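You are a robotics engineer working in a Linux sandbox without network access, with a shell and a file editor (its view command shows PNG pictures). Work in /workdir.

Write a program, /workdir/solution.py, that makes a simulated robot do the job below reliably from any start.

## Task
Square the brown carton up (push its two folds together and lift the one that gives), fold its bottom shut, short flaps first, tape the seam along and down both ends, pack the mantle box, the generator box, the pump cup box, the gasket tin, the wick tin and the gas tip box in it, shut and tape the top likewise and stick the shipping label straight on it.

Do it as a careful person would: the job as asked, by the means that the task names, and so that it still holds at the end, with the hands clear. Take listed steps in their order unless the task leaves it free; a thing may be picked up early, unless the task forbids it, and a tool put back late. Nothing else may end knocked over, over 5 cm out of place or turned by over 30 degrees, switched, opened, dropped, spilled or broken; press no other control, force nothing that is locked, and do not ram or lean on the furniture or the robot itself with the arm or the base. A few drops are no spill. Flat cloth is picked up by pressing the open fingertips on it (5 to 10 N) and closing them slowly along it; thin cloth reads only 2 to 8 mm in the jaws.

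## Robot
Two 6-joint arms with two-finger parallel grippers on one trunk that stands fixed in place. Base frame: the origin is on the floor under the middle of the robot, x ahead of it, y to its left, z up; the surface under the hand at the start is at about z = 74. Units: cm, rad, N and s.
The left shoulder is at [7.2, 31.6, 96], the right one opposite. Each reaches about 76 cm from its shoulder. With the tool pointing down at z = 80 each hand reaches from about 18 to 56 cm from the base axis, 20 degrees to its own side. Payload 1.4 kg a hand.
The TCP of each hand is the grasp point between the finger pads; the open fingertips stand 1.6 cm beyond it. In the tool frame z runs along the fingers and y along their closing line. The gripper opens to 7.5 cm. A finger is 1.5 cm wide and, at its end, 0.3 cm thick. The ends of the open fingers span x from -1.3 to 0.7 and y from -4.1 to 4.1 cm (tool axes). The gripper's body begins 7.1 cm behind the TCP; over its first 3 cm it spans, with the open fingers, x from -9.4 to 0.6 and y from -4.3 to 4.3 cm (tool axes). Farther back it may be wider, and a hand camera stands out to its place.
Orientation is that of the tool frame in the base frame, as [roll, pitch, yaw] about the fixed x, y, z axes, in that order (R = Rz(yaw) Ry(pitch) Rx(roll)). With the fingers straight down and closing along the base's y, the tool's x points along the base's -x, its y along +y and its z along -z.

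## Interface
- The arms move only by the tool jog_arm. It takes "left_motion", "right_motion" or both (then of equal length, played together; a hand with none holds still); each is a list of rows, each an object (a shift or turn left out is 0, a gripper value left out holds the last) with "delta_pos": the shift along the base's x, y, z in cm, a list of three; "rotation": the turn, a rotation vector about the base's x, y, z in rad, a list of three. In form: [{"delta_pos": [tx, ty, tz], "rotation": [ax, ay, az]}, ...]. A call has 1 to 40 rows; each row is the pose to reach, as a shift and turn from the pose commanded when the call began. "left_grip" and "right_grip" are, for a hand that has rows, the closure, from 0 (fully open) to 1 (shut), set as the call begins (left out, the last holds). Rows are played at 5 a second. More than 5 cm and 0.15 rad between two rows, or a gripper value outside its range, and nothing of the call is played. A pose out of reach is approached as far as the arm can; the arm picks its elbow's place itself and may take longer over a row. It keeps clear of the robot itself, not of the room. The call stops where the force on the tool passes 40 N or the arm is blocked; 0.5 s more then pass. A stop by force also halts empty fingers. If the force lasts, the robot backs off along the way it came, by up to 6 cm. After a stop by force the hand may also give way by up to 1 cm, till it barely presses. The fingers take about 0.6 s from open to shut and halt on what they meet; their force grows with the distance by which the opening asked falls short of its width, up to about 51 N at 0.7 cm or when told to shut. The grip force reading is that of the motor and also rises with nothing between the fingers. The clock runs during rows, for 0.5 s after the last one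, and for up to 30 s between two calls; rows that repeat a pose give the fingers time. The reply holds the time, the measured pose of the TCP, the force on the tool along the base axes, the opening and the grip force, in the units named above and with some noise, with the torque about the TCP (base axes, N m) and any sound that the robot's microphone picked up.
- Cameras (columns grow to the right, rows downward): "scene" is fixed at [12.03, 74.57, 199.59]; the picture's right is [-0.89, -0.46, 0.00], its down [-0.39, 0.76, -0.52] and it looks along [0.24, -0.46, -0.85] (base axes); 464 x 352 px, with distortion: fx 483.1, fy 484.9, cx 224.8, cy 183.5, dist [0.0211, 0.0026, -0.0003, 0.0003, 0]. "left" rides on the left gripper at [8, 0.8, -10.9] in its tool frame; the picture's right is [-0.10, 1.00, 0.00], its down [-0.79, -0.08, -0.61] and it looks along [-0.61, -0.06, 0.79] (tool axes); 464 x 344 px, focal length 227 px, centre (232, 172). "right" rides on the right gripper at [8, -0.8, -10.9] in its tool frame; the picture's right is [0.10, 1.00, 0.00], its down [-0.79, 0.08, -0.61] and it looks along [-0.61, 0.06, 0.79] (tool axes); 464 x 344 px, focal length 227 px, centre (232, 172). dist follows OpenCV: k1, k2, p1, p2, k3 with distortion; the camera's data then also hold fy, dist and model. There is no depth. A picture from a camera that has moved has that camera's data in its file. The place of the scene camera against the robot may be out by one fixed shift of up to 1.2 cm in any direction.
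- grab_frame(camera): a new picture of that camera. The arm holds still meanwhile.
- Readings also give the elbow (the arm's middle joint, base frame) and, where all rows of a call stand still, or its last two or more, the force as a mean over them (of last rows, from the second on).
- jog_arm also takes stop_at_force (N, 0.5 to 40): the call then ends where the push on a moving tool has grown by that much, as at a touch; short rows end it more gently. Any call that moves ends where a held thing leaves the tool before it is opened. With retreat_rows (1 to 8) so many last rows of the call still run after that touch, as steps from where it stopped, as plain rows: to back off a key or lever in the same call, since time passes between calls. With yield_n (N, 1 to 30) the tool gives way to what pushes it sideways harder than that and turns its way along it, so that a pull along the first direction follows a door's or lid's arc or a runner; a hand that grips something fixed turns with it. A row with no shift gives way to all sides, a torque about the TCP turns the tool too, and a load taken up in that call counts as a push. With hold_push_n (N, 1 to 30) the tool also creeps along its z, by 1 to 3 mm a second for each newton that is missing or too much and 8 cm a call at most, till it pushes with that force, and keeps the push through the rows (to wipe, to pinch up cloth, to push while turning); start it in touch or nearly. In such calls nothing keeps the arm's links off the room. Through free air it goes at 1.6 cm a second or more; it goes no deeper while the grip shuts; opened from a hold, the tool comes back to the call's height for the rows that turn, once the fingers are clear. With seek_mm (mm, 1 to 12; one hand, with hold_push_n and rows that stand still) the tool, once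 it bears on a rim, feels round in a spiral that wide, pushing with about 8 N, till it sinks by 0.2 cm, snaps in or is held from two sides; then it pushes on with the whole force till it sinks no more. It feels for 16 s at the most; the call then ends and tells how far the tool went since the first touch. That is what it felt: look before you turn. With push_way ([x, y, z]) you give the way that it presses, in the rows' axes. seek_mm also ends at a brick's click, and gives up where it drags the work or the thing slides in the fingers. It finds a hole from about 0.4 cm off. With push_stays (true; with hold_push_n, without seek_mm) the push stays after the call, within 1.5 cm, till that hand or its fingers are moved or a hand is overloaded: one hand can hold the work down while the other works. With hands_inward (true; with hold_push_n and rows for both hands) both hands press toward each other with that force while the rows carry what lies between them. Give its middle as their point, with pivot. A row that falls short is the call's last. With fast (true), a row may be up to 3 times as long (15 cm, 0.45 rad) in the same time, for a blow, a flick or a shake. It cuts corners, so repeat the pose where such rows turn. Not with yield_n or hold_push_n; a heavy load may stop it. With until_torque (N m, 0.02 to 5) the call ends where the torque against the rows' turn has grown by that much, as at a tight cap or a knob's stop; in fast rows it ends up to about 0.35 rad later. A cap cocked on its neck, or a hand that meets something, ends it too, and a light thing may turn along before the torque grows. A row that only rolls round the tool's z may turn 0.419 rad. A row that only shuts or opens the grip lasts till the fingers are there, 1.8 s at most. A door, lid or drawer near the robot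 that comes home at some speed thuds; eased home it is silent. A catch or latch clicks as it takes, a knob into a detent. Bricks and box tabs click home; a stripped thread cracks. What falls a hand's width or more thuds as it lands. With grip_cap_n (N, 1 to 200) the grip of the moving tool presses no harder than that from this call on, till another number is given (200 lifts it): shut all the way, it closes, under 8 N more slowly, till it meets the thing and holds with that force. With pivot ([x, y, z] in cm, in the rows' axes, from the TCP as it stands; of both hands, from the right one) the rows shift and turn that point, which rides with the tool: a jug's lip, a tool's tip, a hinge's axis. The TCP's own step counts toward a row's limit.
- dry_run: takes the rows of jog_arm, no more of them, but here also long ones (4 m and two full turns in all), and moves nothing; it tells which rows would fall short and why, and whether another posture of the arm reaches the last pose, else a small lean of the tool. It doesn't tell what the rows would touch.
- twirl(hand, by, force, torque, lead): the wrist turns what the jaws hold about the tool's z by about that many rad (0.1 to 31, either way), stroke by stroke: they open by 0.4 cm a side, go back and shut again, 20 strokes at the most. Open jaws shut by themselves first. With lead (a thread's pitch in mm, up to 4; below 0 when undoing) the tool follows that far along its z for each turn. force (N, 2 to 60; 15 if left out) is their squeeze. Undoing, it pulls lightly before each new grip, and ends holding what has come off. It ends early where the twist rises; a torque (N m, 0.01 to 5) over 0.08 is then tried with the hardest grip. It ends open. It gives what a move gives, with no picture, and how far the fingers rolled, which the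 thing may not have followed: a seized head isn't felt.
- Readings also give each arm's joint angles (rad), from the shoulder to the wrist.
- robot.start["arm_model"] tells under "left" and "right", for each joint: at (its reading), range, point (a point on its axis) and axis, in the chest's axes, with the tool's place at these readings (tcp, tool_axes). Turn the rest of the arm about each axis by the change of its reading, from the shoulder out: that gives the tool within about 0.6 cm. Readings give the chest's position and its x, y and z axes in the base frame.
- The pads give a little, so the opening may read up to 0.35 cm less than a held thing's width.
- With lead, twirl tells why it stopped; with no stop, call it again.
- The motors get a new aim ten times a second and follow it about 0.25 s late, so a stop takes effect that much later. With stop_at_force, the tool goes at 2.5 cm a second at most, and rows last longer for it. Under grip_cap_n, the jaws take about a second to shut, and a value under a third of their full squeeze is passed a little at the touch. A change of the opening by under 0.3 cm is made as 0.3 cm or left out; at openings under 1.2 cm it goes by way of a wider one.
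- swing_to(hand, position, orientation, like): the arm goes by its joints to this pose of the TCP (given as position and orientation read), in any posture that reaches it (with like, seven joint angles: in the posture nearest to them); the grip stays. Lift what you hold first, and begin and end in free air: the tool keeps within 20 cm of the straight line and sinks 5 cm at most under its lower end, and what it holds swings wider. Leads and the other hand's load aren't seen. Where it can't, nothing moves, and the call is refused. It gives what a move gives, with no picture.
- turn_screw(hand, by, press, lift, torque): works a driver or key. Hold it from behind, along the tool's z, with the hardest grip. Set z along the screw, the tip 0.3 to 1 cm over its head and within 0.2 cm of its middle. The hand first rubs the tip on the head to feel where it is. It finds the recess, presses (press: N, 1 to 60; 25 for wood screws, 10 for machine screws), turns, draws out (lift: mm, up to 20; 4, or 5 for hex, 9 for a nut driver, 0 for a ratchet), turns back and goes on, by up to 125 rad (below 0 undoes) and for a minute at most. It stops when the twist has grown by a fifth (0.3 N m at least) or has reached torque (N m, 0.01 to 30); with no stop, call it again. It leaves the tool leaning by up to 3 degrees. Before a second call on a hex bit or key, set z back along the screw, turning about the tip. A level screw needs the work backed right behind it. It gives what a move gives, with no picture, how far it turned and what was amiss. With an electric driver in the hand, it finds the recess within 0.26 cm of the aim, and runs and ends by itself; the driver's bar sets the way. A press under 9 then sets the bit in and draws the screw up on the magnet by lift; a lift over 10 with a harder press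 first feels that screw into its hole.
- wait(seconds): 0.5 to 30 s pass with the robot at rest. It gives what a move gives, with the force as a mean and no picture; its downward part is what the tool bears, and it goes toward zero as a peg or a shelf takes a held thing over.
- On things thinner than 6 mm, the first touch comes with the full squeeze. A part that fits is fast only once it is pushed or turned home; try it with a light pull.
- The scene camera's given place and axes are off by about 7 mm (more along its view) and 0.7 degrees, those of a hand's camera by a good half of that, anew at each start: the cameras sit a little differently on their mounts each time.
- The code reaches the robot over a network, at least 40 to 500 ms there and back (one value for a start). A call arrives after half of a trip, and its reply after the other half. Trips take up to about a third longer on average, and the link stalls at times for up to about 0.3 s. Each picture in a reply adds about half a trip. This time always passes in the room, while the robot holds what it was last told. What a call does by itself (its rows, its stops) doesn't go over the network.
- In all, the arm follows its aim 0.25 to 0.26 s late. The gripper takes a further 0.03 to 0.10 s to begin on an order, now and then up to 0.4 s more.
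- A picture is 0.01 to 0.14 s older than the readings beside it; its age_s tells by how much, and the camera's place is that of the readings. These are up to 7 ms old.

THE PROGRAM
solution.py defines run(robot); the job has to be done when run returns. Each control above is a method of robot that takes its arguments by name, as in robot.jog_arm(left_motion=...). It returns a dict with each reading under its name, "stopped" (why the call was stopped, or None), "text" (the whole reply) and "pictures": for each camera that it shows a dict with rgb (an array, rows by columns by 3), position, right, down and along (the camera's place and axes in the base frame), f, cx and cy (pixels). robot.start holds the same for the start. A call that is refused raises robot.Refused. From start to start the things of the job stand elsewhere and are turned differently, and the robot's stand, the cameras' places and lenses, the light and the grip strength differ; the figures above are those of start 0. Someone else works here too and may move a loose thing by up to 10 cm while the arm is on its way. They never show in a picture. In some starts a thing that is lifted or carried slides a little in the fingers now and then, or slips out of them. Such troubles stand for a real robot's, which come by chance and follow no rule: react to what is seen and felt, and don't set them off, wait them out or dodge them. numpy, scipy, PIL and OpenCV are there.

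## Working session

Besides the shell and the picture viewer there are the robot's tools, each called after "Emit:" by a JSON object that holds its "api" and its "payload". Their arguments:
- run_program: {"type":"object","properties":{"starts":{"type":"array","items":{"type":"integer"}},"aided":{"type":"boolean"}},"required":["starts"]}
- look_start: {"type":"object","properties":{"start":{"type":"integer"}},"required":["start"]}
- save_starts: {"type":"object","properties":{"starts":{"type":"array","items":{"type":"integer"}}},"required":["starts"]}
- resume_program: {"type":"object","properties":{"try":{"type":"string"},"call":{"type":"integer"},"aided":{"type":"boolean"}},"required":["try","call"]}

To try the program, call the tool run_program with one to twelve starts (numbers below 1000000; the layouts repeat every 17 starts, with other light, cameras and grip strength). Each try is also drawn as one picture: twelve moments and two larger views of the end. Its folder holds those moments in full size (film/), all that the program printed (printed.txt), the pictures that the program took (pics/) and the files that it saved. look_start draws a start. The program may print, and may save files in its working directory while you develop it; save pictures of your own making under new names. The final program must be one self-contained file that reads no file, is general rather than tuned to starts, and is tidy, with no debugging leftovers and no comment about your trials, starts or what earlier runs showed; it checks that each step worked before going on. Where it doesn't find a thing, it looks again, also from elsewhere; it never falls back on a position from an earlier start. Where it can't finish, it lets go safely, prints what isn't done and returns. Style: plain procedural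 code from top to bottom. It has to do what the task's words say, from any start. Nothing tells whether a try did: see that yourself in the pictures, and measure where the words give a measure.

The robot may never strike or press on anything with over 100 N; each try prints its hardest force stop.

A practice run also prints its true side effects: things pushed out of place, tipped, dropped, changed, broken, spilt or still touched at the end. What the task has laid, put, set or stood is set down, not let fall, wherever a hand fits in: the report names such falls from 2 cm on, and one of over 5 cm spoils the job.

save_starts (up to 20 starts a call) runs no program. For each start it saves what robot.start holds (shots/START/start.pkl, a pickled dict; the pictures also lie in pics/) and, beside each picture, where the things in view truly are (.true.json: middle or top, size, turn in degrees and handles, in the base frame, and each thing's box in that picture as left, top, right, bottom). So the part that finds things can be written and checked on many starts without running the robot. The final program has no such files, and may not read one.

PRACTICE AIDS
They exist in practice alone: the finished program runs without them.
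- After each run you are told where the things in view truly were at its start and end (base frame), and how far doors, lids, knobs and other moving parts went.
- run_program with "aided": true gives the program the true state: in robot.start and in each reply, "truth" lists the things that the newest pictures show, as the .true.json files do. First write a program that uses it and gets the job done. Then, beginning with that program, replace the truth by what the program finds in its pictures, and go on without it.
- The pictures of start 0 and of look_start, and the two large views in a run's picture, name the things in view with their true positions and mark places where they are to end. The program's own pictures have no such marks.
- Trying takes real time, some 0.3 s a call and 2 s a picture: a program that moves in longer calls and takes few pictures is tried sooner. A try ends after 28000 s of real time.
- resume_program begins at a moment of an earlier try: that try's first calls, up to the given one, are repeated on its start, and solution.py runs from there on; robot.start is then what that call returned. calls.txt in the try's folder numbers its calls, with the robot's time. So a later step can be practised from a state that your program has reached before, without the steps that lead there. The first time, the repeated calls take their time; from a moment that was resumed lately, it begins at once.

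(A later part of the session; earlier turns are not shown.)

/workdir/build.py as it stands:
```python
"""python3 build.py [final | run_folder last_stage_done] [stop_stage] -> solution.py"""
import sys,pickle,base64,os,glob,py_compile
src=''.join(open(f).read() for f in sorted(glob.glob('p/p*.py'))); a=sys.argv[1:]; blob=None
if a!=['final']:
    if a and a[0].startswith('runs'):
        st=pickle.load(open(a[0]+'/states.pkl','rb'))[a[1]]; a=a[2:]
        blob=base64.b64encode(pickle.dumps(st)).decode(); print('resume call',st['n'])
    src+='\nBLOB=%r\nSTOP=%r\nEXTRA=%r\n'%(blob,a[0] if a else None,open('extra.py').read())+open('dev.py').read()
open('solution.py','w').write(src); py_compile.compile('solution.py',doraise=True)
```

Emit:
{"api": "run_program", "payload": {"starts": [17,18,19,20,21,22,23,24,25,26], "aided": true}}

```text
start 17: the program ran to its end; ended at 423 s after 178 calls; force stops 0; side effects: none; picture: runs/142_start17/film.png
truly, at the start (base frame, cm): brown carton middle [40.6, 9.5, 74.2], turned -90.0 degrees; mantle box middle [56.5, 28.7, 76.7], turned 175.0 degrees; brown carton inside top [36.2, 9.5, 81.8], turned -90.0 degrees; generator box middle [57.2, 50.2, 76.4], turned 175.0 degrees; pump cup box middle [46.0, 29.3, 76.6], turned 179.0 degrees; gasket tin middle [57.6, 39.2, 76.4], turned 175.0 degrees; wick tin middle [46.6, 39.8, 76.8], turned 179.0 degrees; gas tip box middle [46.2, 50.8, 76.5], turned 179.0 degrees; shipping label middle [48.1, -40.1, 82.7], turned -91.0 degrees; brown carton back bottom flap middle [31.8, -5.5, 75.1], turned to 0.0 degrees (shut 90.0, open 0.0); brown carton front bottom flap middle [31.7, 9.5, 74.2], turned to 0.0 degrees (shut 90.0, open 0.0); brown carton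 left bottom flap middle [32.1, 13.0, 74.8], turned to 0.0 degrees (shut 90.0, open 0.0); brown carton back wall middle [40.7, -5.5, 75.1], turned to 178.0 degrees (shut 90.0, open 0.0); brown carton left wall middle [40.6, 13.0, 74.8], turned to 2.0 degrees (shut 90.0, open 0.0); brown carton back top flap middle [49.6, -5.5, 75.1], turned to 0.0 degrees (shut 90.0, open 0.0); order board middle [52.1, 40.0, 74.6], turned 177.0 degrees
truly, at the end (base frame, cm): brown carton middle [37.3, 1.5, 86.6], turned -165.0 degrees; mantle box middle [56.5, 28.7, 76.7], turned 175.0 degrees; brown carton inside top [39.3, -5.9, 91.1], turned -165.0 degrees; generator box middle [57.2, 50.2, 76.4], turned 175.0 degrees; pump cup box middle [46.0, 29.3, 76.6], turned 179.0 degrees; gasket tin middle [57.6, 39.2, 76.4], turned 175.0 degrees; wick tin middle [46.6, 39.8, 76.8], turned 179.0 degrees; gas tip box middle [46.2, 50.8, 76.5], turned 179.0 degrees; shipping label middle [48.1, -40.1, 82.7], turned -91.0 degrees; brown carton front bottom flap middle [38.1, -1.4, 94.0], turned to 53.0 degrees (shut 90.0, open 0.0); brown carton left bottom flap middle [46.1, -4.0, 91.4], turned to 88.5 degrees (shut 90.0, open 0.0); brown carton back bottom flap middle [40.0, -10.5, 94.0], turned to 53.0 degrees (shut 90.0, open 0.0); brown carton left wall middle [49.9, -3.1, 86.6], turned to 88.1 degrees (shut 90.0, open 0.0); brown carton right bottom flap middle [31.9, -8.0, 91.4], turned to 89.1 degrees (shut 90.0, open 0.0); brown carton back wall middle [40.8, -13.5, 86.6], turned to 91.9 degrees (shut 90.0, open 0.0); brown carton right wall middle [28.2, -8.8, 86.6], turned to 88.1 degrees (shut 90.0, open 0.0)
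truly, parts that move: brown carton back bottom flap turns from 90 (shut) to 0 (open) degrees: 0 at the start, -11.4 to 90.3 on the way, 53 at the end; brown carton front bottom flap turns from 90 (shut) to 0 (open) degrees: 0 at the start, -0.5 to 90.3 on the way, 53 at the end; brown carton left bottom flap turns from 90 (shut) to 0 (open) degrees: 0 at the start, 0 to 172 on the way, 88.5 at the end; brown carton back wall turns from 90 (shut) to 0 (open) degrees: 178 at the start, 45 to 178 on the way, 91.9 at the end; brown carton left wall turns from 90 (shut) to 0 (open) degrees: 2 at the start, 2 to 135 on the way, 88.1 at the end; brown carton back top flap turns from 90 (shut) to 0 (open) degrees: 0 at the start, -1.2 to 7.5 on the way, 1.5 at the end; brown carton left top flap turns from 90 (shut) to 0 (open) degrees: 0 at the start, -1.3 to 0 on the way, -1.1 at the end; brown carton front top flap turns from 90 (shut) to 0 (open) degrees: 0 at the start, -0.6 to 3.8 on the way, 1.1 at the end
DONE 178 422.5

start 18: the program ran to its end; ended at 401 s after 169 calls; force stops 0; side effects: none; picture: runs/142_start18/film.png
truly, at the start (base frame, cm): mantle box middle [43.4, 39.2, 76.7], turned 67.0 degrees; brown carton inside top [46.9, 9.9, 81.8], turned -88.0 degrees; generator box middle [63.7, 32.1, 76.4], turned 68.0 degrees; pump cup box middle [47.1, 49.1, 76.6], turned 72.0 degrees; gasket tin middle [53.0, 35.1, 76.4], turned 67.0 degrees; wick tin middle [56.9, 45.4, 76.8], turned 72.0 degrees; gas tip box middle [67.6, 42.4, 76.5], turned 72.0 degrees; shipping label middle [54.4, -39.9, 82.7], turned -89.0 degrees; brown carton back bottom flap middle [43.0, -5.2, 75.1], turned to 0.0 degrees (shut 90.0, open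 0.0); brown carton front bottom flap middle [42.5, 9.8, 74.2], turned to 0.0 degrees (shut 90.0, open 0.0); brown carton left bottom flap middle [42.8, 13.3, 74.8], turned to 0.0 degrees (shut 90.0, open 0.0); brown carton back wall middle [51.9, -4.9, 75.1], turned to 178.0 degrees (shut 90.0, open 0.0); brown carton left wall middle [51.3, 13.6, 74.8], turned to 2.0 degrees (shut 90.0, open 0.0); brown carton back top flap middle [60.7, -4.7, 75.1], turned to 0.0 degrees (shut 90.0, open 0.0); brown carton front top flap middle [60.3, 10.3, 74.2], turned to 0.0 degrees (shut 90.0, open 0.0); brown carton left top flap middle [59.8, 13.8, 74.8], turned to 0.0 degrees (shut 90.0, open 0.0)
truly, at the end (base frame, cm): brown carton middle [39.2, 1.6, 86.6], turned -170.0 degrees; mantle box middle [43.4, 39.2, 76.7], turned 67.0 degrees; brown carton inside top [40.6, -5.9, 91.1], turned -170.0 degrees; generator box middle [63.7, 32.1, 76.4], turned 68.0 degrees; pump cup box middle [47.1, 49.1, 76.6], turned 72.0 degrees; gasket tin middle [53.0, 35.1, 76.4], turned 67.0 degrees; wick tin middle [56.9, 45.4, 76.8], turned 72.0 degrees; gas tip box middle [67.6, 42.4, 76.5], turned 72.0 degrees; shipping label middle [54.4, -39.9, 82.7], turned -89.0 degrees; brown carton front bottom flap middle [39.8, -1.4, 94.0], turned to 53.2 degrees (shut 90.0, open 0.0); brown carton left bottom flap middle [47.7, -4.6, 91.4], turned to 88.1 degrees (shut 90.0, open 0.0); brown carton back bottom flap middle [41.1, -10.5, 94.0], turned to 53.2 degrees (shut 90.0, open 0.0); brown carton left wall middle [51.4, -4.0, 86.6], turned to 88.7 degrees (shut 90.0, open 0.0); brown carton right bottom flap middle [33.2, -7.4, 91.4], turned to 88.1 degrees (shut 90.0, open 0.0); brown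 carton back wall middle [41.6, -13.6, 86.6], turned to 91.3 degrees (shut 90.0, open 0.0); brown carton right wall middle [29.4, -8.0, 86.6], turned to 88.7 degrees (shut 90.0, open 0.0)
truly, parts that move: brown carton back bottom flap turns from 90 (shut) to 0 (open) degrees: 0 at the start, -11.8 to 90.3 on the way, 53.2 at the end; brown carton front bottom flap turns from 90 (shut) to 0 (open) degrees: 0 at the start, -0.2 to 90.3 on the way, 53.2 at the end; brown carton left bottom flap turns from 90 (shut) to 0 (open) degrees: 0 at the start, 0 to 163.8 on the way, 88.1 at the end; brown carton back wall turns from 90 (shut) to 0 (open) degrees: 178 at the start, 45 to 178 on the way, 91.3 at the end; brown carton left wall turns from 90 (shut) to 0 (open) degrees: 2 at the start, 2 to 135 on the way, 88.7 at the end; brown carton back top flap turns from 90 (shut) to 0 (open) degrees: 0 at the start, -1.3 to 4.9 on the way, 1.5 at the end; brown carton front top flap turns from 90 (shut) to 0 (open) degrees: 0 at the start, -0.8 to 4.1 on the way, 1.8 at the end; brown carton left top flap turns from 90 (shut) to 0 (open) degrees: 0 at the start, -1.5 to 0 on the way, -1.1 at the end
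DONE 169 400.3

start 19: the program ran to its end; ended at 405 s after 178 calls; force stops 0; side effects: none; picture: runs/142_start19/film.png
truly, at the start (base frame, cm): brown carton middle [47.0, -0.2, 74.2], turned -90.0 degrees; mantle box middle [56.9, 23.1, 76.7], turned 168.0 degrees; brown carton inside top [42.5, -0.2, 81.8], turned -90.0 degrees; generator box middle [60.3, 44.3, 76.4], turned 168.0 degrees; pump cup box middle [46.6, 25.0, 76.6], turned 172.0 degrees; gasket tin middle [59.3, 33.3, 76.4], turned 167.0 degrees; wick tin middle [48.5, 35.3, 76.8], turned 172.0 degrees; gas tip box middle [49.5, 46.3, 76.5], turned 172.0 degrees; brown carton front bottom flap middle [38.1, -0.2, 74.2], turned to 0.0 degrees (shut 90.0, open 0.0); brown carton back bottom flap middle [38.1, -15.2, 75.1], turned to 0.0 degrees (shut 90.0, open 0.0); brown carton left bottom flap middle [38.5, 3.3, 74.8], turned to 0.0 degrees (shut 90.0, open 0.0); copper reserve cap middle [42.5, 61.2, 76.1], turned -90.0 degrees; brown carton back wall middle [47.0, -15.2, 75.1], turned to 178.0 degrees (shut 90.0, open 0.0); brown carton left wall middle [47.0, 3.3, 74.8], turned to 2.0 degrees (shut 90.0, open 0.0); winged air valve middle [42.5, 68.3, 76.2], turned -90.0 degrees; black outer flame cap middle [51.0, 61.2, 76.4], turned -90.0 degrees
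truly, at the end (base frame, cm): brown carton middle [38.1, 0.4, 86.6], turned -169.0 degrees; mantle box middle [56.9, 23.1, 76.7], turned 168.0 degrees; brown carton inside top [39.6, -7.2, 91.1], turned -169.0 degrees; generator box middle [60.3, 44.3, 76.4], turned 168.0 degrees; pump cup box middle [46.6, 25.0, 76.6], turned 172.0 degrees; gasket tin middle [59.3, 33.3, 76.4], turned 167.0 degrees; wick tin middle [48.5, 35.3, 76.8], turned 172.0 degrees; gas tip box middle [49.5, 46.3, 76.5], turned 172.0 degrees; shipping label middle [51.0, -51.5, 82.7], turned -90.0 degrees; brown carton front bottom flap middle [38.7, -2.6, 94.0], turned to 53.0 degrees (shut 90.0, open 0.0); brown carton back bottom flap middle [40.3, -11.7, 94.0], turned to 53.0 degrees (shut 90.0, open 0.0); brown carton left bottom flap middle [46.7, -5.7, 91.3], turned to 90.1 degrees (shut 90.0, open 0.0); brown carton right bottom flap middle [32.3, -8.6, 91.5], turned to 87.6 degrees (shut 90.0, open 0.0); brown carton back wall middle [40.9, -14.7, 86.6], turned to 90.6 degrees (shut 90.0, open 0.0); brown carton left wall middle [50.5, -5.1, 86.6], turned to 89.4 degrees (shut 90.0, open 0.0); brown carton right wall middle [28.5, -9.3, 86.6], turned to 89.4 degrees (shut 90.0, open 0.0)
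truly, parts that move: brown carton front bottom flap turns from 90 (shut) to 0 (open) degrees: 0 at the start, -0.4 to 90.3 on the way, 53 at the end; brown carton back bottom flap turns from 90 (shut) to 0 (open) degrees: 0 at the start, -7.8 to 90.3 on the way, 53 at the end; brown carton left bottom flap turns from 90 (shut) to 0 (open) degrees: 0 at the start, 0 to 169.9 on the way, 90.1 at the end; brown carton back wall turns from 90 (shut) to 0 (open) degrees: 178 at the start, 45 to 178 on the way, 90.6 at the end; brown carton left wall turns from 90 (shut) to 0 (open) degrees: 2 at the start, 2 to 135 on the way, 89.4 at the end; brown carton back top flap turns from 90 (shut) to 0 (open) degrees: 0 at the start, -1.5 to 4.2 on the way, 1.5 at the end; brown carton left top flap turns from 90 (shut) to 0 (open) degrees: 0 at the start, -1.3 to 0 on the way, -1.1 at the end; brown carton front top flap turns from 90 (shut) to 0 (open) degrees: 0 at the start, 0 to 4.4 on the way, 1.6 at the end
DONE 178 404.1

start 20: the program ran to its end; ended at 399 s after 178 calls; force stops 0; side effects: none; picture: runs/142_start20/film.png
truly, at the start (base frame, cm): mantle box middle [52.8, 36.8, 76.7], turned -110.0 degrees; brown carton inside top [35.7, 4.9, 81.8], turned -106.0 degrees; generator box middle [32.2, 42.9, 76.4], turned -110.0 degrees; pump cup box middle [49.6, 26.8, 76.6], turned -106.0 degrees; gasket tin middle [43.0, 40.5, 76.4], turned -110.0 degrees; wick tin middle [39.6, 30.0, 76.8], turned -106.0 degrees; gas tip box middle [28.8, 32.5, 76.5], turned -105.0 degrees; shipping label middle [39.0, -53.0, 82.7], turned -90.0 degrees; brown carton back bottom flap middle [27.4, -8.3, 75.1], turned to 0.0 degrees (shut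 90.0, open 0.0); order board middle [40.8, 35.4, 74.6], turned -108.0 degrees; brown carton back wall middle [36.0, -10.7, 75.1], turned to 178.0 degrees (shut 90.0, open 0.0); brown carton front bottom flap middle [31.4, 6.1, 74.2], turned to 0.0 degrees (shut 90.0, open 0.0); brown carton left bottom flap middle [32.8, 9.4, 74.8], turned to 0.0 degrees (shut 90.0, open 0.0); brown carton left wall middle [40.9, 7.1, 74.8], turned to 2.0 degrees (shut 90.0, open 0.0); brown carton back top flap middle [44.5, -13.1, 75.1], turned to 0.0 degrees (shut 90.0, open 0.0); brown carton front top flap middle [48.6, 1.4, 74.2], turned to 0.0 degrees (shut 90.0, open 0.0)
truly, at the end (base frame, cm): brown carton middle [38.1, -0.1, 86.6], turned -168.0 degrees; mantle box middle [52.8, 36.8, 76.7], turned -110.0 degrees; brown carton inside top [39.6, -7.7, 91.1], turned -168.0 degrees; generator box middle [32.2, 42.9, 76.4], turned -110.0 degrees; pump cup box middle [49.6, 26.8, 76.6], turned -106.0 degrees; gasket tin middle [43.0, 40.5, 76.4], turned -110.0 degrees; wick tin middle [39.6, 30.0, 76.8], turned -106.0 degrees; gas tip box middle [28.8, 32.5, 76.5], turned -105.0 degrees; shipping label middle [39.0, -53.0, 82.7], turned -90.0 degrees; brown carton front bottom flap middle [38.7, -3.1, 94.0], turned to 53.2 degrees (shut 90.0, open 0.0); brown carton back bottom flap middle [40.4, -12.2, 94.0], turned to 53.2 degrees (shut 90.0, open 0.0); brown carton left bottom flap middle [46.8, -6.2, 91.5], turned to 87.7 degrees (shut 90.0, open 0.0); brown carton right bottom flap middle [32.3, -9.2, 91.5], turned to 87.7 degrees (shut 90.0, open 0.0); brown carton back wall middle [41.0, -15.2, 86.6], turned to 90.8 degrees (shut 90.0, open 0.0); brown carton left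 wall middle [50.5, -5.4, 86.6], turned to 89.2 degrees (shut 90.0, open 0.0); brown carton right wall middle [28.6, -10.0, 86.6], turned to 89.2 degrees (shut 90.0, open 0.0)
truly, parts that move: brown carton back bottom flap turns from 90 (shut) to 0 (open) degrees: 0 at the start, -11.6 to 90.3 on the way, 53.2 at the end; brown carton back wall turns from 90 (shut) to 0 (open) degrees: 178 at the start, 45 to 178 on the way, 90.8 at the end; brown carton front bottom flap turns from 90 (shut) to 0 (open) degrees: 0 at the start, -0.1 to 90.3 on the way, 53.2 at the end; brown carton left bottom flap turns from 90 (shut) to 0 (open) degrees: 0 at the start, 0 to 164 on the way, 87.7 at the end; brown carton left wall turns from 90 (shut) to 0 (open) degrees: 2 at the start, 2 to 135 on the way, 89.2 at the end; brown carton back top flap turns from 90 (shut) to 0 (open) degrees: 0 at the start, -1 to 8 on the way, 1.5 at the end; brown carton front top flap turns from 90 (shut) to 0 (open) degrees: 0 at the start, -0.8 to 4 on the way, 1.8 at the end; brown carton right bottom flap turns from 90 (shut) to 0 (open) degrees: -0 at the start, -1.1 to 162.4 on the way, 87.7 at the end
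DONE 178 398.1

start 21: the program ran to its end; ended at 381 s after 178 calls; force stops 0; side effects: none; picture: runs/142_start21/film.png
truly, at the start (base frame, cm): brown carton middle [41.5, 10.4, 74.2], turned -104.0 degrees; mantle box middle [46.7, 37.8, 76.7], turned -163.0 degrees; brown carton inside top [37.1, 11.5, 81.8], turned -104.0 degrees; generator box middle [39.1, 57.9, 76.4], turned -162.0 degrees; pump cup box middle [36.8, 34.3, 76.6], turned -158.0 degrees; gasket tin middle [43.7, 47.9, 76.4], turned -163.0 degrees; wick tin middle [33.3, 44.2, 76.8], turned -158.0 degrees; gas tip box middle [28.7, 54.3, 76.5], turned -158.0 degrees; brown carton back bottom flap middle [29.3, -2.0, 75.1], turned to 0.0 degrees (shut 90.0, open 0.0); brown carton front bottom flap middle [32.8, 12.5, 74.2], turned to 0.0 degrees (shut 90.0, open 0.0); brown carton left bottom flap middle [34.0, 15.9, 74.8], turned to 0.0 degrees (shut 90.0, open 0.0); brown carton back wall middle [37.9, -4.1, 75.1], turned to 178.0 degrees (shut 90.0, open 0.0); brown carton left wall middle [42.3, 13.8, 74.8], turned to 2.0 degrees (shut 90.0, open 0.0); brown carton back top flap middle [46.5, -6.2, 75.1], turned to 0.0 degrees (shut 90.0, open 0.0); brown carton front top flap middle [50.1, 8.3, 74.2], turned to 0.0 degrees (shut 90.0, open 0.0); order board middle [38.3, 46.5, 74.6], turned -161.0 degrees
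truly, at the end (base frame, cm): brown carton middle [37.4, 1.1, 86.6], turned -167.0 degrees; mantle box middle [46.7, 37.8, 76.7], turned -163.0 degrees; brown carton inside top [39.2, -6.4, 91.1], turned -167.0 degrees; generator box middle [39.1, 57.9, 76.4], turned -162.0 degrees; pump cup box middle [36.8, 34.3, 76.6], turned -158.0 degrees; gasket tin middle [43.7, 47.9, 76.4], turned -163.0 degrees; wick tin middle [33.3, 44.2, 76.8], turned -158.0 degrees; gas tip box middle [28.7, 54.3, 76.5], turned -158.0 degrees; shipping label middle [42.8, -41.4, 82.7], turned -90.0 degrees; brown carton front bottom flap middle [38.1, -1.9, 94.0], turned to 53.1 degrees (shut 90.0, open 0.0); brown carton left bottom flap middle [46.2, -4.7, 91.4], turned to 88.3 degrees (shut 90.0, open 0.0); brown carton back bottom flap middle [39.9, -11.0, 94.0], turned to 53.1 degrees (shut 90.0, open 0.0); brown carton left wall middle [49.9, -3.9, 86.6], turned to 88.4 degrees (shut 90.0, open 0.0); brown carton right bottom flap middle [31.9, -8.2, 91.4], turned to 88.3 degrees (shut 90.0, open 0.0); brown carton back wall middle [40.6, -14.0, 86.6], turned to 91.6 degrees (shut 90.0, open 0.0); brown carton right wall middle [28.1, -9.0, 86.6], turned to 88.4 degrees (shut 90.0, open 0.0)
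truly, parts that move: brown carton back bottom flap turns from 90 (shut) to 0 (open) degrees: 0 at the start, -12.1 to 90.3 on the way, 53.1 at the end; brown carton front bottom flap turns from 90 (shut) to 0 (open) degrees: 0 at the start, -1.1 to 90.3 on the way, 53.1 at the end; brown carton left bottom flap turns from 90 (shut) to 0 (open) degrees: 0 at the start, 0 to 167.5 on the way, 88.3 at the end; brown carton back wall turns from 90 (shut) to 0 (open) degrees: 178 at the start, 45 to 178 on the way, 91.6 at the end; brown carton left wall turns from 90 (shut) to 0 (open) degrees: 2 at the start, 2 to 135 on the way, 88.4 at the end; brown carton back top flap turns from 90 (shut) to 0 (open) degrees: 0 at the start, -1.2 to 5.1 on the way, 1.4 at the end; brown carton front top flap turns from 90 (shut) to 0 (open) degrees: 0 at the start, 0 to 4.3 on the way, 1.6 at the end; brown carton right bottom flap turns from 90 (shut) to 0 (open) degrees: -0 at the start, -0.9 to 165.2 on the way, 88.3 at the end
DONE 178 380.8

start 22: the program ran to its end; ended at 394 s after 178 calls; force stops 0; side effects: none; picture: runs/142_start22/film.png
truly, at the start (base frame, cm): brown carton middle [34.4, -1.7, 74.2], turned -103.0 degrees; mantle box middle [33.5, 19.3, 76.7], turned 123.0 degrees; brown carton inside top [30.0, -0.7, 81.8], turned -103.0 degrees; generator box middle [50.8, 32.1, 76.4], turned 123.0 degrees; pump cup box middle [27.4, 27.9, 76.6], turned 127.0 degrees; gasket tin middle [42.4, 24.9, 76.4], turned 123.0 degrees; wick tin middle [36.0, 33.9, 76.8], turned 127.0 degrees; gas tip box middle [44.4, 41.1, 76.5], turned 128.0 degrees; shipping label middle [39.8, -57.9, 82.7], turned -91.0 degrees; brown carton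 front bottom flap middle [25.7, 0.2, 74.2], turned to 0.0 degrees (shut 90.0, open 0.0); brown carton left bottom flap middle [26.9, 3.6, 74.8], turned to 0.0 degrees (shut 90.0, open 0.0); brown carton left wall middle [35.2, 1.7, 74.8], turned to 2.0 degrees (shut 90.0, open 0.0); brown carton back bottom flap middle [22.4, -14.4, 75.1], turned to 0.0 degrees (shut 90.0, open 0.0); brown carton back wall middle [31.1, -16.4, 75.1], turned to 178.0 degrees (shut 90.0, open 0.0); brown carton left top flap middle [43.4, -0.2, 74.8], turned to 0.0 degrees (shut 90.0, open 0.0); brown carton front top flap middle [43.1, -3.7, 74.2], turned to 0.0 degrees (shut 90.0, open 0.0)
truly, at the end (base frame, cm): brown carton middle [37.5, 1.1, 86.6], turned -168.0 degrees; mantle box middle [33.5, 19.3, 76.7], turned 123.0 degrees; brown carton inside top [39.1, -6.4, 91.1], turned -168.0 degrees; generator box middle [50.8, 32.1, 76.4], turned 123.0 degrees; pump cup box middle [27.4, 27.9, 76.6], turned 127.0 degrees; gasket tin middle [42.4, 24.9, 76.4], turned 123.0 degrees; wick tin middle [36.0, 33.9, 76.8], turned 127.0 degrees; gas tip box middle [44.4, 41.1, 76.5], turned 128.0 degrees; shipping label middle [39.8, -57.9, 82.7], turned -91.0 degrees; brown carton front bottom flap middle [38.1, -1.9, 94.0], turned to 52.6 degrees (shut 90.0, open 0.0); brown carton left bottom flap middle [46.2, -4.9, 91.3], turned to 90.5 degrees (shut 90.0, open 0.0); brown carton back bottom flap middle [39.9, -11.0, 94.0], turned to 52.7 degrees (shut 90.0, open 0.0); brown carton left wall middle [49.9, -4.2, 86.6], turned to 89.2 degrees (shut 90.0, open 0.0); brown carton back wall middle [40.5, -14.0, 86.6], turned to 90.8 degrees (shut 90.0, open 0.0); brown carton right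 bottom flap middle [31.8, -8.0, 91.5], turned to 87.7 degrees (shut 90.0, open 0.0); brown carton right wall middle [28.1, -8.8, 86.6], turned to 89.2 degrees (shut 90.0, open 0.0)
truly, parts that move: brown carton front bottom flap turns from 90 (shut) to 0 (open) degrees: 0 at the start, -0.7 to 90.3 on the way, 52.6 at the end; brown carton left bottom flap turns from 90 (shut) to 0 (open) degrees: 0 at the start, 0 to 164.1 on the way, 90.5 at the end; brown carton left wall turns from 90 (shut) to 0 (open) degrees: 2 at the start, 2 to 135 on the way, 89.2 at the end; brown carton back bottom flap turns from 90 (shut) to 0 (open) degrees: 0 at the start, -11.7 to 90.3 on the way, 52.7 at the end; brown carton back wall turns from 90 (shut) to 0 (open) degrees: 178 at the start, 45 to 178 on the way, 90.8 at the end; brown carton left top flap turns from 90 (shut) to 0 (open) degrees: 0 at the start, -1.7 to 0 on the way, -1.1 at the end; brown carton front top flap turns from 90 (shut) to 0 (open) degrees: 0 at the start, -0.4 to 4.3 on the way, 1.7 at the end; brown carton back top flap turns from 90 (shut) to 0 (open) degrees: 0 at the start, -1.5 to 7.2 on the way, 1.5 at the end
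DONE 178 393.1

start 23: the program ran to its end; ended at 404 s after 178 calls; force stops 0; side effects: none; picture: runs/142_start23/film.png
truly, at the start (base frame, cm): brown carton middle [43.7, 7.5, 74.2], turned -93.0 degrees; mantle box middle [57.3, 40.2, 76.7], turned -99.0 degrees; brown carton inside top [39.3, 7.7, 81.8], turned -93.0 degrees; generator box middle [35.9, 42.5, 76.4], turned -99.0 degrees; pump cup box middle [55.9, 29.8, 76.6], turned -95.0 degrees; gasket tin middle [46.9, 42.1, 76.4], turned -100.0 degrees; wick tin middle [45.5, 31.1, 76.8], turned -95.0 degrees; gas tip box middle [34.5, 31.6, 76.5], turned -95.0 degrees; shipping label middle [44.4, -46.3, 82.7], turned -88.0 degrees; brown carton back bottom flap middle [34.2, -7.1, 75.1], turned to 0.0 degrees (shut 90.0, open 0.0); brown carton front bottom flap middle [34.9, 7.9, 74.2], turned to 0.0 degrees (shut 90.0, open 0.0); brown carton left bottom flap middle [35.4, 11.4, 74.8], turned to 0.0 degrees (shut 90.0, open 0.0); order board middle [45.7, 36.7, 74.6], turned -97.0 degrees; brown carton back wall middle [43.0, -7.5, 75.1], turned to 178.0 degrees (shut 90.0, open 0.0); brown carton left wall middle [43.9, 11.0, 74.8], turned to 2.0 degrees (shut 90.0, open 0.0); brown carton back top flap middle [51.9, -7.9, 75.1], turned to 0.0 degrees (shut 90.0, open 0.0)
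truly, at the end (base frame, cm): brown carton middle [37.4, 0.9, 86.6], turned -167.0 degrees; mantle box middle [57.3, 40.2, 76.7], turned -99.0 degrees; brown carton inside top [39.2, -6.6, 91.1], turned -167.0 degrees; generator box middle [35.9, 42.5, 76.4], turned -99.0 degrees; pump cup box middle [55.9, 29.8, 76.6], turned -95.0 degrees; gasket tin middle [46.9, 42.1, 76.4], turned -100.0 degrees; wick tin middle [45.5, 31.1, 76.8], turned -95.0 degrees; gas tip box middle [34.5, 31.6, 76.5], turned -95.0 degrees; shipping label middle [44.4, -46.3, 82.7], turned -88.0 degrees; brown carton front bottom flap middle [38.1, -2.1, 94.0], turned to 53.1 degrees (shut 90.0, open 0.0); brown carton left bottom flap middle [46.1, -4.9, 91.3], turned to 89.7 degrees (shut 90.0, open 0.0); brown carton back bottom flap middle [39.9, -11.2, 94.0], turned to 53.1 degrees (shut 90.0, open 0.0); brown carton left wall middle [49.9, -4.1, 86.6], turned to 88.4 degrees (shut 90.0, open 0.0); brown carton right bottom flap middle [31.8, -8.5, 91.3], turned to 89.8 degrees (shut 90.0, open 0.0); brown carton back wall middle [40.6, -14.2, 86.6], turned to 91.6 degrees (shut 90.0, open 0.0); brown carton right wall middle [28.1, -9.3, 86.6], turned to 88.4 degrees (shut 90.0, open 0.0)
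truly, parts that move: brown carton back bottom flap turns from 90 (shut) to 0 (open) degrees: 0 at the start, -11.6 to 90.3 on the way, 53.1 at the end; brown carton front bottom flap turns from 90 (shut) to 0 (open) degrees: 0 at the start, -1.5 to 90.3 on the way, 53.1 at the end; brown carton left bottom flap turns from 90 (shut) to 0 (open) degrees: 0 at the start, 0 to 167.5 on the way, 89.7 at the end; brown carton back wall turns from 90 (shut) to 0 (open) degrees: 178 at the start, 45 to 178 on the way, 91.6 at the end; brown carton left wall turns from 90 (shut) to 0 (open) degrees: 2 at the start, 2 to 135 on the way, 88.4 at the end; brown carton back top flap turns from 90 (shut) to 0 (open) degrees: 0 at the start, -1.4 to 6.3 on the way, 1.5 at the end; brown carton left top flap turns from 90 (shut) to 0 (open) degrees: 0 at the start, -1.7 to 0 on the way, -1.1 at the end; brown carton front top flap turns from 90 (shut) to 0 (open) degrees: 0 at the start, -0.6 to 4.5 on the way, 1.8 at the end
DONE 178 403.8

start 24: the program ran to its end; ended at 469 s after 210 calls; force stops 0; side effects: none; picture: runs/142_start24/film.png
truly, at the start (base frame, cm): brown carton middle [40.4, -10.3, 74.2], turned 13.0 degrees; mantle box middle [56.5, 29.4, 76.7], turned -145.0 degrees; brown carton inside top [41.4, -14.6, 81.8], turned 13.0 degrees; generator box middle [43.2, 46.3, 76.4], turned -145.0 degrees; pump cup box middle [48.1, 23.1, 76.6], turned -141.0 degrees; gasket tin middle [50.6, 38.1, 76.4], turned -145.0 degrees; wick tin middle [41.8, 31.5, 76.8], turned -141.0 degrees; gas tip box middle [34.4, 39.7, 76.5], turned -141.0 degrees; brown carton left wall middle [37.0, -11.1, 74.8], turned to 2.0 degrees (shut 90.0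, open 0.0); brown carton left top flap middle [35.1, -2.8, 74.8], turned to 0.0 degrees (shut 90.0, open 0.0); brown carton left bottom flap middle [38.9, -19.3, 74.8], turned to 0.0 degrees (shut 90.0, open 0.0); brown carton front top flap middle [38.4, -1.6, 74.2], turned to 0.0 degrees (shut 90.0, open 0.0); brown carton front bottom flap middle [42.4, -18.9, 74.2], turned to 0.0 degrees (shut 90.0, open 0.0); copper reserve cap middle [37.5, 61.2, 76.1], turned -90.0 degrees; brown carton back wall middle [55.0, -6.9, 75.1], turned to 178.0 degrees (shut 90.0, open 0.0); winged air valve middle [37.5, 68.3, 76.2], turned -90.0 degrees
truly, at the end (base frame, cm): brown carton middle [37.6, 0.5, 86.6], turned -168.0 degrees; mantle box middle [56.6, 29.5, 76.7], turned -145.0 degrees; brown carton inside top [39.2, -7.0, 91.1], turned -168.0 degrees; generator box middle [43.3, 46.3, 76.4], turned -145.0 degrees; pump cup box middle [48.2, 23.2, 76.6], turned -141.0 degrees; gasket tin middle [50.7, 38.2, 76.4], turned -145.0 degrees; wick tin middle [41.9, 31.5, 76.8], turned -141.0 degrees; gas tip box middle [34.5, 39.7, 76.5], turned -140.0 degrees; shipping label middle [48.0, -50.4, 82.7], turned -88.0 degrees; brown carton front bottom flap middle [38.2, -2.5, 94.0], turned to 53.2 degrees (shut 90.0, open 0.0); brown carton left bottom flap middle [46.3, -5.5, 91.5], turned to 87.8 degrees (shut 90.0, open 0.0); brown carton back bottom flap middle [40.0, -11.6, 94.0], turned to 53.1 degrees (shut 90.0, open 0.0); brown carton right bottom flap middle [31.9, -8.6, 91.5], turned to 87.7 degrees (shut 90.0, open 0.0); brown carton back wall middle [40.6, -14.6, 86.6], turned to 90.8 degrees (shut 90.0, open 0.0); brown carton left wall middle [50.0, -4.8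, 86.6], turned to 89.2 degrees (shut 90.0, open 0.0); brown carton right wall middle [28.1, -9.4, 86.6], turned to 89.2 degrees (shut 90.0, open 0.0)
truly, parts that move: brown carton left wall turns from 90 (shut) to 0 (open) degrees: 2 at the start, 2 to 135 on the way, 89.2 at the end; brown carton left top flap turns from 90 (shut) to 0 (open) degrees: 0 at the start, -1.3 to 0.4 on the way, -1.1 at the end; brown carton left bottom flap turns from 90 (shut) to 0 (open) degrees: 0 at the start, 0 to 168.1 on the way, 87.8 at the end; brown carton front top flap turns from 90 (shut) to 0 (open) degrees: 0 at the start, -0.3 to 3.9 on the way, 1.8 at the end; brown carton front bottom flap turns from 90 (shut) to 0 (open) degrees: 0 at the start, -0.1 to 90.3 on the way, 53.2 at the end; brown carton back wall turns from 90 (shut) to 0 (open) degrees: 178 at the start, 45 to 178 on the way, 90.8 at the end; brown carton back bottom flap turns from 90 (shut) to 0 (open) degrees: 0 at the start, -11.7 to 90.3 on the way, 53.1 at the end; brown carton back top flap turns from 90 (shut) to 0 (open) degrees: 0 at the start, -1.2 to 6.7 on the way, 1.3 at the end
DONE 210 468.8

start 25: the program ran to its end; ended at 380 s after 178 calls; force stops 0; side effects: none; picture: runs/142_start25/film.png
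truly, at the start (base frame, cm): brown carton middle [37.0, 4.8, 74.2], turned -90.0 degrees; mantle box middle [28.3, 40.1, 76.7], turned 70.0 degrees; brown carton inside top [32.5, 4.8, 81.8], turned -90.0 degrees; generator box middle [48.8, 33.7, 76.4], turned 70.0 degrees; pump cup box middle [31.6, 50.0, 76.6], turned 74.0 degrees; gasket tin middle [38.1, 36.3, 76.4], turned 69.0 degrees; wick tin middle [41.6, 46.7, 76.8], turned 74.0 degrees; gas tip box middle [52.3, 44.2, 76.5], turned 74.0 degrees; shipping label middle [41.0, -46.5, 82.7], turned -90.0 degrees; brown carton back bottom flap middle [28.1, -10.2, 75.1], turned to 0.0 degrees (shut 90.0, open 0.0); brown carton front bottom flap middle [28.1, 4.8, 74.2], turned to 0.0 degrees (shut 90.0, open 0.0); brown carton left bottom flap middle [28.5, 8.3, 74.8], turned to 0.0 degrees (shut 90.0, open 0.0); brown carton back wall middle [37.0, -10.2, 75.1], turned to 178.0 degrees (shut 90.0, open 0.0); brown carton left wall middle [37.0, 8.3, 74.8], turned to 2.0 degrees (shut 90.0, open 0.0); brown carton back top flap middle [45.9, -10.2, 75.1], turned to 0.0 degrees (shut 90.0, open 0.0); brown carton front top flap middle [45.9, 4.8, 74.2], turned to 0.0 degrees (shut 90.0, open 0.0)
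truly, at the end (base frame, cm): brown carton middle [37.4, 0.8, 86.6], turned -168.0 degrees; brown carton inside top [39.1, -6.7, 91.1], turned -168.0 degrees; generator box middle [48.8, 33.7, 76.4], turned 70.0 degrees; pump cup box middle [31.6, 50.0, 76.6], turned 74.0 degrees; wick tin middle [41.6, 46.7, 76.8], turned 74.0 degrees; gas tip box middle [52.3, 44.2, 76.5], turned 74.0 degrees; shipping label middle [41.0, -46.5, 82.7], turned -90.0 degrees; brown carton front bottom flap middle [38.1, -2.2, 94.0], turned to 53.1 degrees (shut 90.0, open 0.0); brown carton left bottom flap middle [46.2, -5.2, 91.5], turned to 87.6 degrees (shut 90.0, open 0.0); brown carton back bottom flap middle [39.9, -11.3, 94.0], turned to 53.2 degrees (shut 90.0, open 0.0); brown carton left wall middle [49.9, -4.4, 86.6], turned to 89.4 degrees (shut 90.0, open 0.0); brown carton back wall middle [40.6, -14.3, 86.6], turned to 90.6 degrees (shut 90.0, open 0.0); brown carton right bottom flap middle [31.8, -8.4, 91.5], turned to 87.6 degrees (shut 90.0, open 0.0); brown carton right wall middle [28.1, -9.1, 86.6], turned to 89.4 degrees (shut 90.0, open 0.0); red tape gun middle [59.2, 16.7, 76.9], turned -125.0 degrees; brown carton front top flap middle [37.5, 0.6, 77.8], turned to 2.1 degrees (shut 90.0, open 0.0)
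truly, parts that move: brown carton back bottom flap turns from 90 (shut) to 0 (open) degrees: 0 at the start, -12.8 to 90.3 on the way, 53.2 at the end; brown carton front bottom flap turns from 90 (shut) to 0 (open) degrees: 0 at the start, -0.8 to 90.3 on the way, 53.1 at the end; brown carton left bottom flap turns from 90 (shut) to 0 (open) degrees: 0 at the start, 0 to 162.7 on the way, 87.6 at the end; brown carton back wall turns from 90 (shut) to 0 (open) degrees: 178 at the start, 45 to 178 on the way, 90.6 at the end; brown carton left wall turns from 90 (shut) to 0 (open) degrees: 2 at the start, 2 to 135 on the way, 89.4 at the end; brown carton back top flap turns from 90 (shut) to 0 (open) degrees: 0 at the start, -1.6 to 6.5 on the way, 1.3 at the end; brown carton front top flap turns from 90 (shut) to 0 (open) degrees: 0 at the start, -0.3 to 3.7 on the way, 2.1 at the end; brown carton left top flap turns from 90 (shut) to 0 (open) degrees: 0 at the start, -1.7 to 1.4 on the way, 1.4 at the end
DONE 178 380.2

start 26: the program ran to its end; ended at 430 s after 177 calls; force stops 1, the hardest at 40 N; side effects: none; picture: runs/142_start26/film.png
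truly, at the start (base frame, cm): brown carton middle [40.9, 0.1, 74.2], turned -94.0 degrees; mantle box middle [55.2, 25.6, 76.7], turned -152.0 degrees; brown carton inside top [36.4, 0.4, 81.8], turned -94.0 degrees; generator box middle [44.0, 43.9, 76.4], turned -152.0 degrees; pump cup box middle [46.2, 20.3, 76.6], turned -148.0 degrees; gasket tin middle [50.4, 34.9, 76.4], turned -152.0 degrees; wick tin middle [40.9, 29.4, 76.8], turned -148.0 degrees; gas tip box middle [34.5, 38.4, 76.5], turned -147.0 degrees; brown carton front bottom flap middle [32.0, 0.7, 74.2], turned to 0.0 degrees (shut 90.0, open 0.0); brown carton left bottom flap middle [32.6, 4.2, 74.8], turned to 0.0 degrees (shut 90.0, open 0.0); brown carton back bottom flap middle [31.1, -14.3, 75.1], turned to 0.0 degrees (shut 90.0, open 0.0); brown carton left wall middle [41.1, 3.6, 74.8], turned to 2.0 degrees (shut 90.0, open 0.0); brown carton back wall middle [39.9, -14.8, 75.1], turned to 178.0 degrees (shut 90.0, open 0.0); copper reserve cap middle [37.5, 61.2, 76.1], turned -90.0 degrees; brown carton left top flap middle [49.6, 3.1, 74.8], turned to 0.0 degrees (shut 90.0, open 0.0); brown carton front top flap middle [49.7, -0.4, 74.2], turned to 0.0 degrees (shut 90.0, open 0.0)
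truly, at the end (base frame, cm): brown carton middle [38.0, 0.7, 86.6], turned -166.0 degrees; mantle box middle [55.2, 25.6, 76.7], turned -152.0 degrees; brown carton inside top [39.9, -6.8, 91.1], turned -166.0 degrees; generator box middle [44.0, 43.9, 76.4], turned -152.0 degrees; pump cup box middle [46.2, 20.3, 76.6], turned -148.0 degrees; gasket tin middle [50.4, 34.9, 76.4], turned -152.0 degrees; wick tin middle [40.9, 29.4, 76.8], turned -148.0 degrees; gas tip box middle [34.5, 38.4, 76.5], turned -147.0 degrees; shipping label middle [47.5, -49.8, 82.7], turned -90.0 degrees; brown carton front bottom flap middle [38.7, -2.2, 94.1], turned to 52.1 degrees (shut 90.0, open 0.0); brown carton left bottom flap middle [46.9, -4.9, 91.3], turned to 90.6 degrees (shut 90.0, open 0.0); brown carton back bottom flap middle [40.8, -11.3, 94.0], turned to 52.3 degrees (shut 90.0, open 0.0); brown carton left wall middle [50.6, -4.0, 86.6], turned to 89.1 degrees (shut 90.0, open 0.0); brown carton right bottom flap middle [32.6, -8.7, 91.5], turned to 87.7 degrees (shut 90.0, open 0.0); brown carton back wall middle [41.6, -14.3, 86.6], turned to 90.9 degrees (shut 90.0, open 0.0); brown carton right wall middle [28.9, -9.6, 86.6], turned to 89.1 degrees (shut 90.0, open 0.0)
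truly, parts that move: brown carton front bottom flap turns from 90 (shut) to 0 (open) degrees: 0 at the start, -0.9 to 90.3 on the way, 52.1 at the end; brown carton left bottom flap turns from 90 (shut) to 0 (open) degrees: 0 at the start, 0 to 165.7 on the way, 90.6 at the end; brown carton back bottom flap turns from 90 (shut) to 0 (open) degrees: 0 at the start, -10.5 to 90.3 on the way, 52.3 at the end; brown carton left wall turns from 90 (shut) to 0 (open) degrees: 2 at the start, 2 to 135 on the way, 89.1 at the end; brown carton back wall turns from 90 (shut) to 0 (open) degrees: 178 at the start, 45 to 178 on the way, 90.9 at the end; brown carton left top flap turns from 90 (shut) to 0 (open) degrees: 0 at the start, -1.5 to 0 on the way, -1.1 at the end; brown carton front top flap turns from 90 (shut) to 0 (open) degrees: 0 at the start, -0.2 to 4.6 on the way, 1.3 at the end; brown carton back top flap turns from 90 (shut) to 0 (open) degrees: 0 at the start, -1.3 to 6.2 on the way, 0.7 at the end
DONE 177 428.9
```

```bash
cd /workdir; ls; wc -l p/*.py extra.py build.py; diff extra.py v/extra_base.py
```

```text
__pycache__
an1.py
an10.py
an11.py
an12.py
an13.py
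an14.py
an15.py
an16.py
an17.py
an18.py
an19.py
an2.py
an20.py
an21.py
an22.py
an23.py
an24.py
an25.py
an26.py
an27.py
an28.py
an29.py
an3.py
an4.py
an5.py
an6.py
an7.py
an8.py
an9.py
build.py
c0.py
c1.py
c2.py
c3.py
c4.py
c5.py
col.py
cset.py
d1.py
dev.py
dry2.pkl
e1.png
e1.py
e10.py
e11.py
e12.py
e13.py
e14.py
e15.py
e16.py
e17.py
e2.png
e2.py
e20.py
e3.py
e30.png
e4.py
e45.png
e5.py
e6.py
e60.png
e7.py
e8.py
e9.py
extra.py
fake.py
fake_extra.py
fk.sh
h.png
h0.png
h1.png
j_cal.py
job.py
job_a.py
job_b.py
kin.py
lay.py
lc.sh
lg.py
lg.sh
lib0.py
lib1.py
lib2.py
mk.py
mk.sh
mont.py
mosaic.py
off.py
ov.py
p
par.sh
pic.py
pics
rows.py
runs
shots
solution.py
start0
sub.py
t.py
t0.png
t1.png
t2.png
t2.py
t3.png
tabs.py
v
warp.py
  209 p/p1_geometry.py
  187 p/p2_motion.py
  162 p/p3_views.py
  178 p/p4_fit.py
   80 p/p5_things.py
  203 p/p6_job.py
  224 p/p7_fold.py
  264 p/p8_tape.py
  237 p/p9_pack.py
   70 p/pa_label.py
   49 p/pz_run.py
   93 extra.py
    9 build.py
 1965 total
72,93d71
< 
< def drop_somewhere(seed):
<     rng = np.random.default_rng(seed)
<     take_gun(); hold_flaps(); known['seam'] = known['carton'][:3]
<     route = [rolling(16, 6.5, 55, aside=-19), rolling(15, 2.5, 28, aside=-10), rolling(15, -1.5, 16)]
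<     ways = by_joints('right', aim['right'], above_gun(known['gun']), *route)
<     steps = [s['right'] for s in divide(aim, [{'right': (*w, ZERO)} for w in ways], 2, 0.08)]
<     k = int(rng.uniform(0.05, 0.95) * len(steps))
<     go('right', *steps[:k], step=2.1, angle=0.09)
<     go('right', *steps[k:k + 3], step=2.1, angle=0.09, jaws=2.9, hold=5)
<     load['right'] = (0, ZERO, ZERO); grip('right', 5, hold=8)
<     log('dropped at', k, len(steps), fm(pose('right')[0]), 'w%.1f' % width('right'))
<     release_flaps()
<     swing({h: [parked(h)] for h in SIDE})
< def tape_seam():
<     drop_somewhere(int(1000 * abs(known['gun'][0])))
<     DEV['keep']()
<     for target, hands in ((known['gun home'] - (12, 0, 0), ['right']), (vec(45, -22, 0), ['right']), (vec(63, -14, 0), ['right']), (vec(62, 2, 0), ['left'])):
<         watch(frame(target, TABLE)[0], hands, vec(-12, 12, 36))
<     link['robot'].grab_frame(camera='scene'); o = DEV['truth'].get('red tape gun')
<     log('fallen', o and (o['centre'], o['handles'], o['yaw'], o['tilt']), 'home', fm(known['gun home']), 'carton', fm(known['carton'][:3]))
< STEPS[7] = tape_seam
```

```bash
cd /workdir; grep -E 'dropped|fallen|^!' runs/142_start*/log.txt | cut -c1-260
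```

```text
runs/142_start17/log.txt:167 dropped at 9 45 [40.3 -22.5 98.2] w5.0
runs/142_start17/log.txt:178 fallen ([39.7, -24.7, 78.1], [[30.2, -25.0, 78.1]], -8.0, 0) home [61.8 -29.6 -0.4] carton [38.8 -5.8 14.5]
runs/142_start18/log.txt:158 dropped at 31 45 [47.1 -18.7 112.6] w5.0
runs/142_start18/log.txt:169 fallen None home [67.5 -29.2 0.6] carton [39.7 -5.8 9.8]
runs/142_start19/log.txt:167 dropped at 13 45 [43.3 -28.2 100.3] w5.0
runs/142_start19/log.txt:178 fallen ([35.9, -21.6, 78.1], [[27.3, -23.1, 74.3]], 10.0, 90) home [64.7 -40.7 0.2] carton [39.4 -7.0 11.5]
runs/142_start20/log.txt:167 dropped at 39 45 [51.4 -9.4 111.5] w5.0
runs/142_start20/log.txt:178 fallen None home [52.8 -42.1 0.2] carton [39.4 -7.2 11.8]
runs/142_start21/log.txt:167 dropped at 28 45 [46.0 -20.4 112.0] w5.0
runs/142_start21/log.txt:178 fallen None home [56.5 -30.5 0.5] carton [39.2 -6.3 13.3]
runs/142_start22/log.txt:167 dropped at 2 45 [32.7 -44.7 96.0] w5.0
runs/142_start22/log.txt:178 fallen None home [53.7 -47.5 -1.3] carton [38.9 -6.3 12.6]
runs/142_start23/log.txt:167 dropped at 18 45 [40.5 -22.2 104.5] w5.0
runs/142_start23/log.txt:178 fallen None home [57.8 -35.2 2.0] carton [39.0 -6.5 14.0]
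runs/142_start24/log.txt:199 dropped at 32 45 [47.3 -18.4 112.3] w5.0
runs/142_start24/log.txt:210 fallen ([64.7, -2.0, 78.9], [[65.2, 7.4, 77.2]], -93.0, 90) home [61.4 -39.1 1.7] carton [39.0 -6.7 12.7]
runs/142_start25/log.txt:167 dropped at 38 45 [50.7 -10.1 112.3] w5.0
runs/142_start25/log.txt:178 fallen ([59.2, 16.7, 76.9], [[63.1, 25.3, 76.9]], -125.0, 0) home [54.5 -35.8 -0.5] carton [39.2 -6.3 12.0]
runs/142_start26/log.txt:166 dropped at 13 45 [41.6 -28.4 100.0] w5.0
runs/142_start26/log.txt:177 fallen ([45.5, -21.3, 76.9], [[37.0, -25.6, 76.9]], 16.0, 0) home [61.1 -39.1 -0.1] carton [39.1 -6.3 11.6]
```

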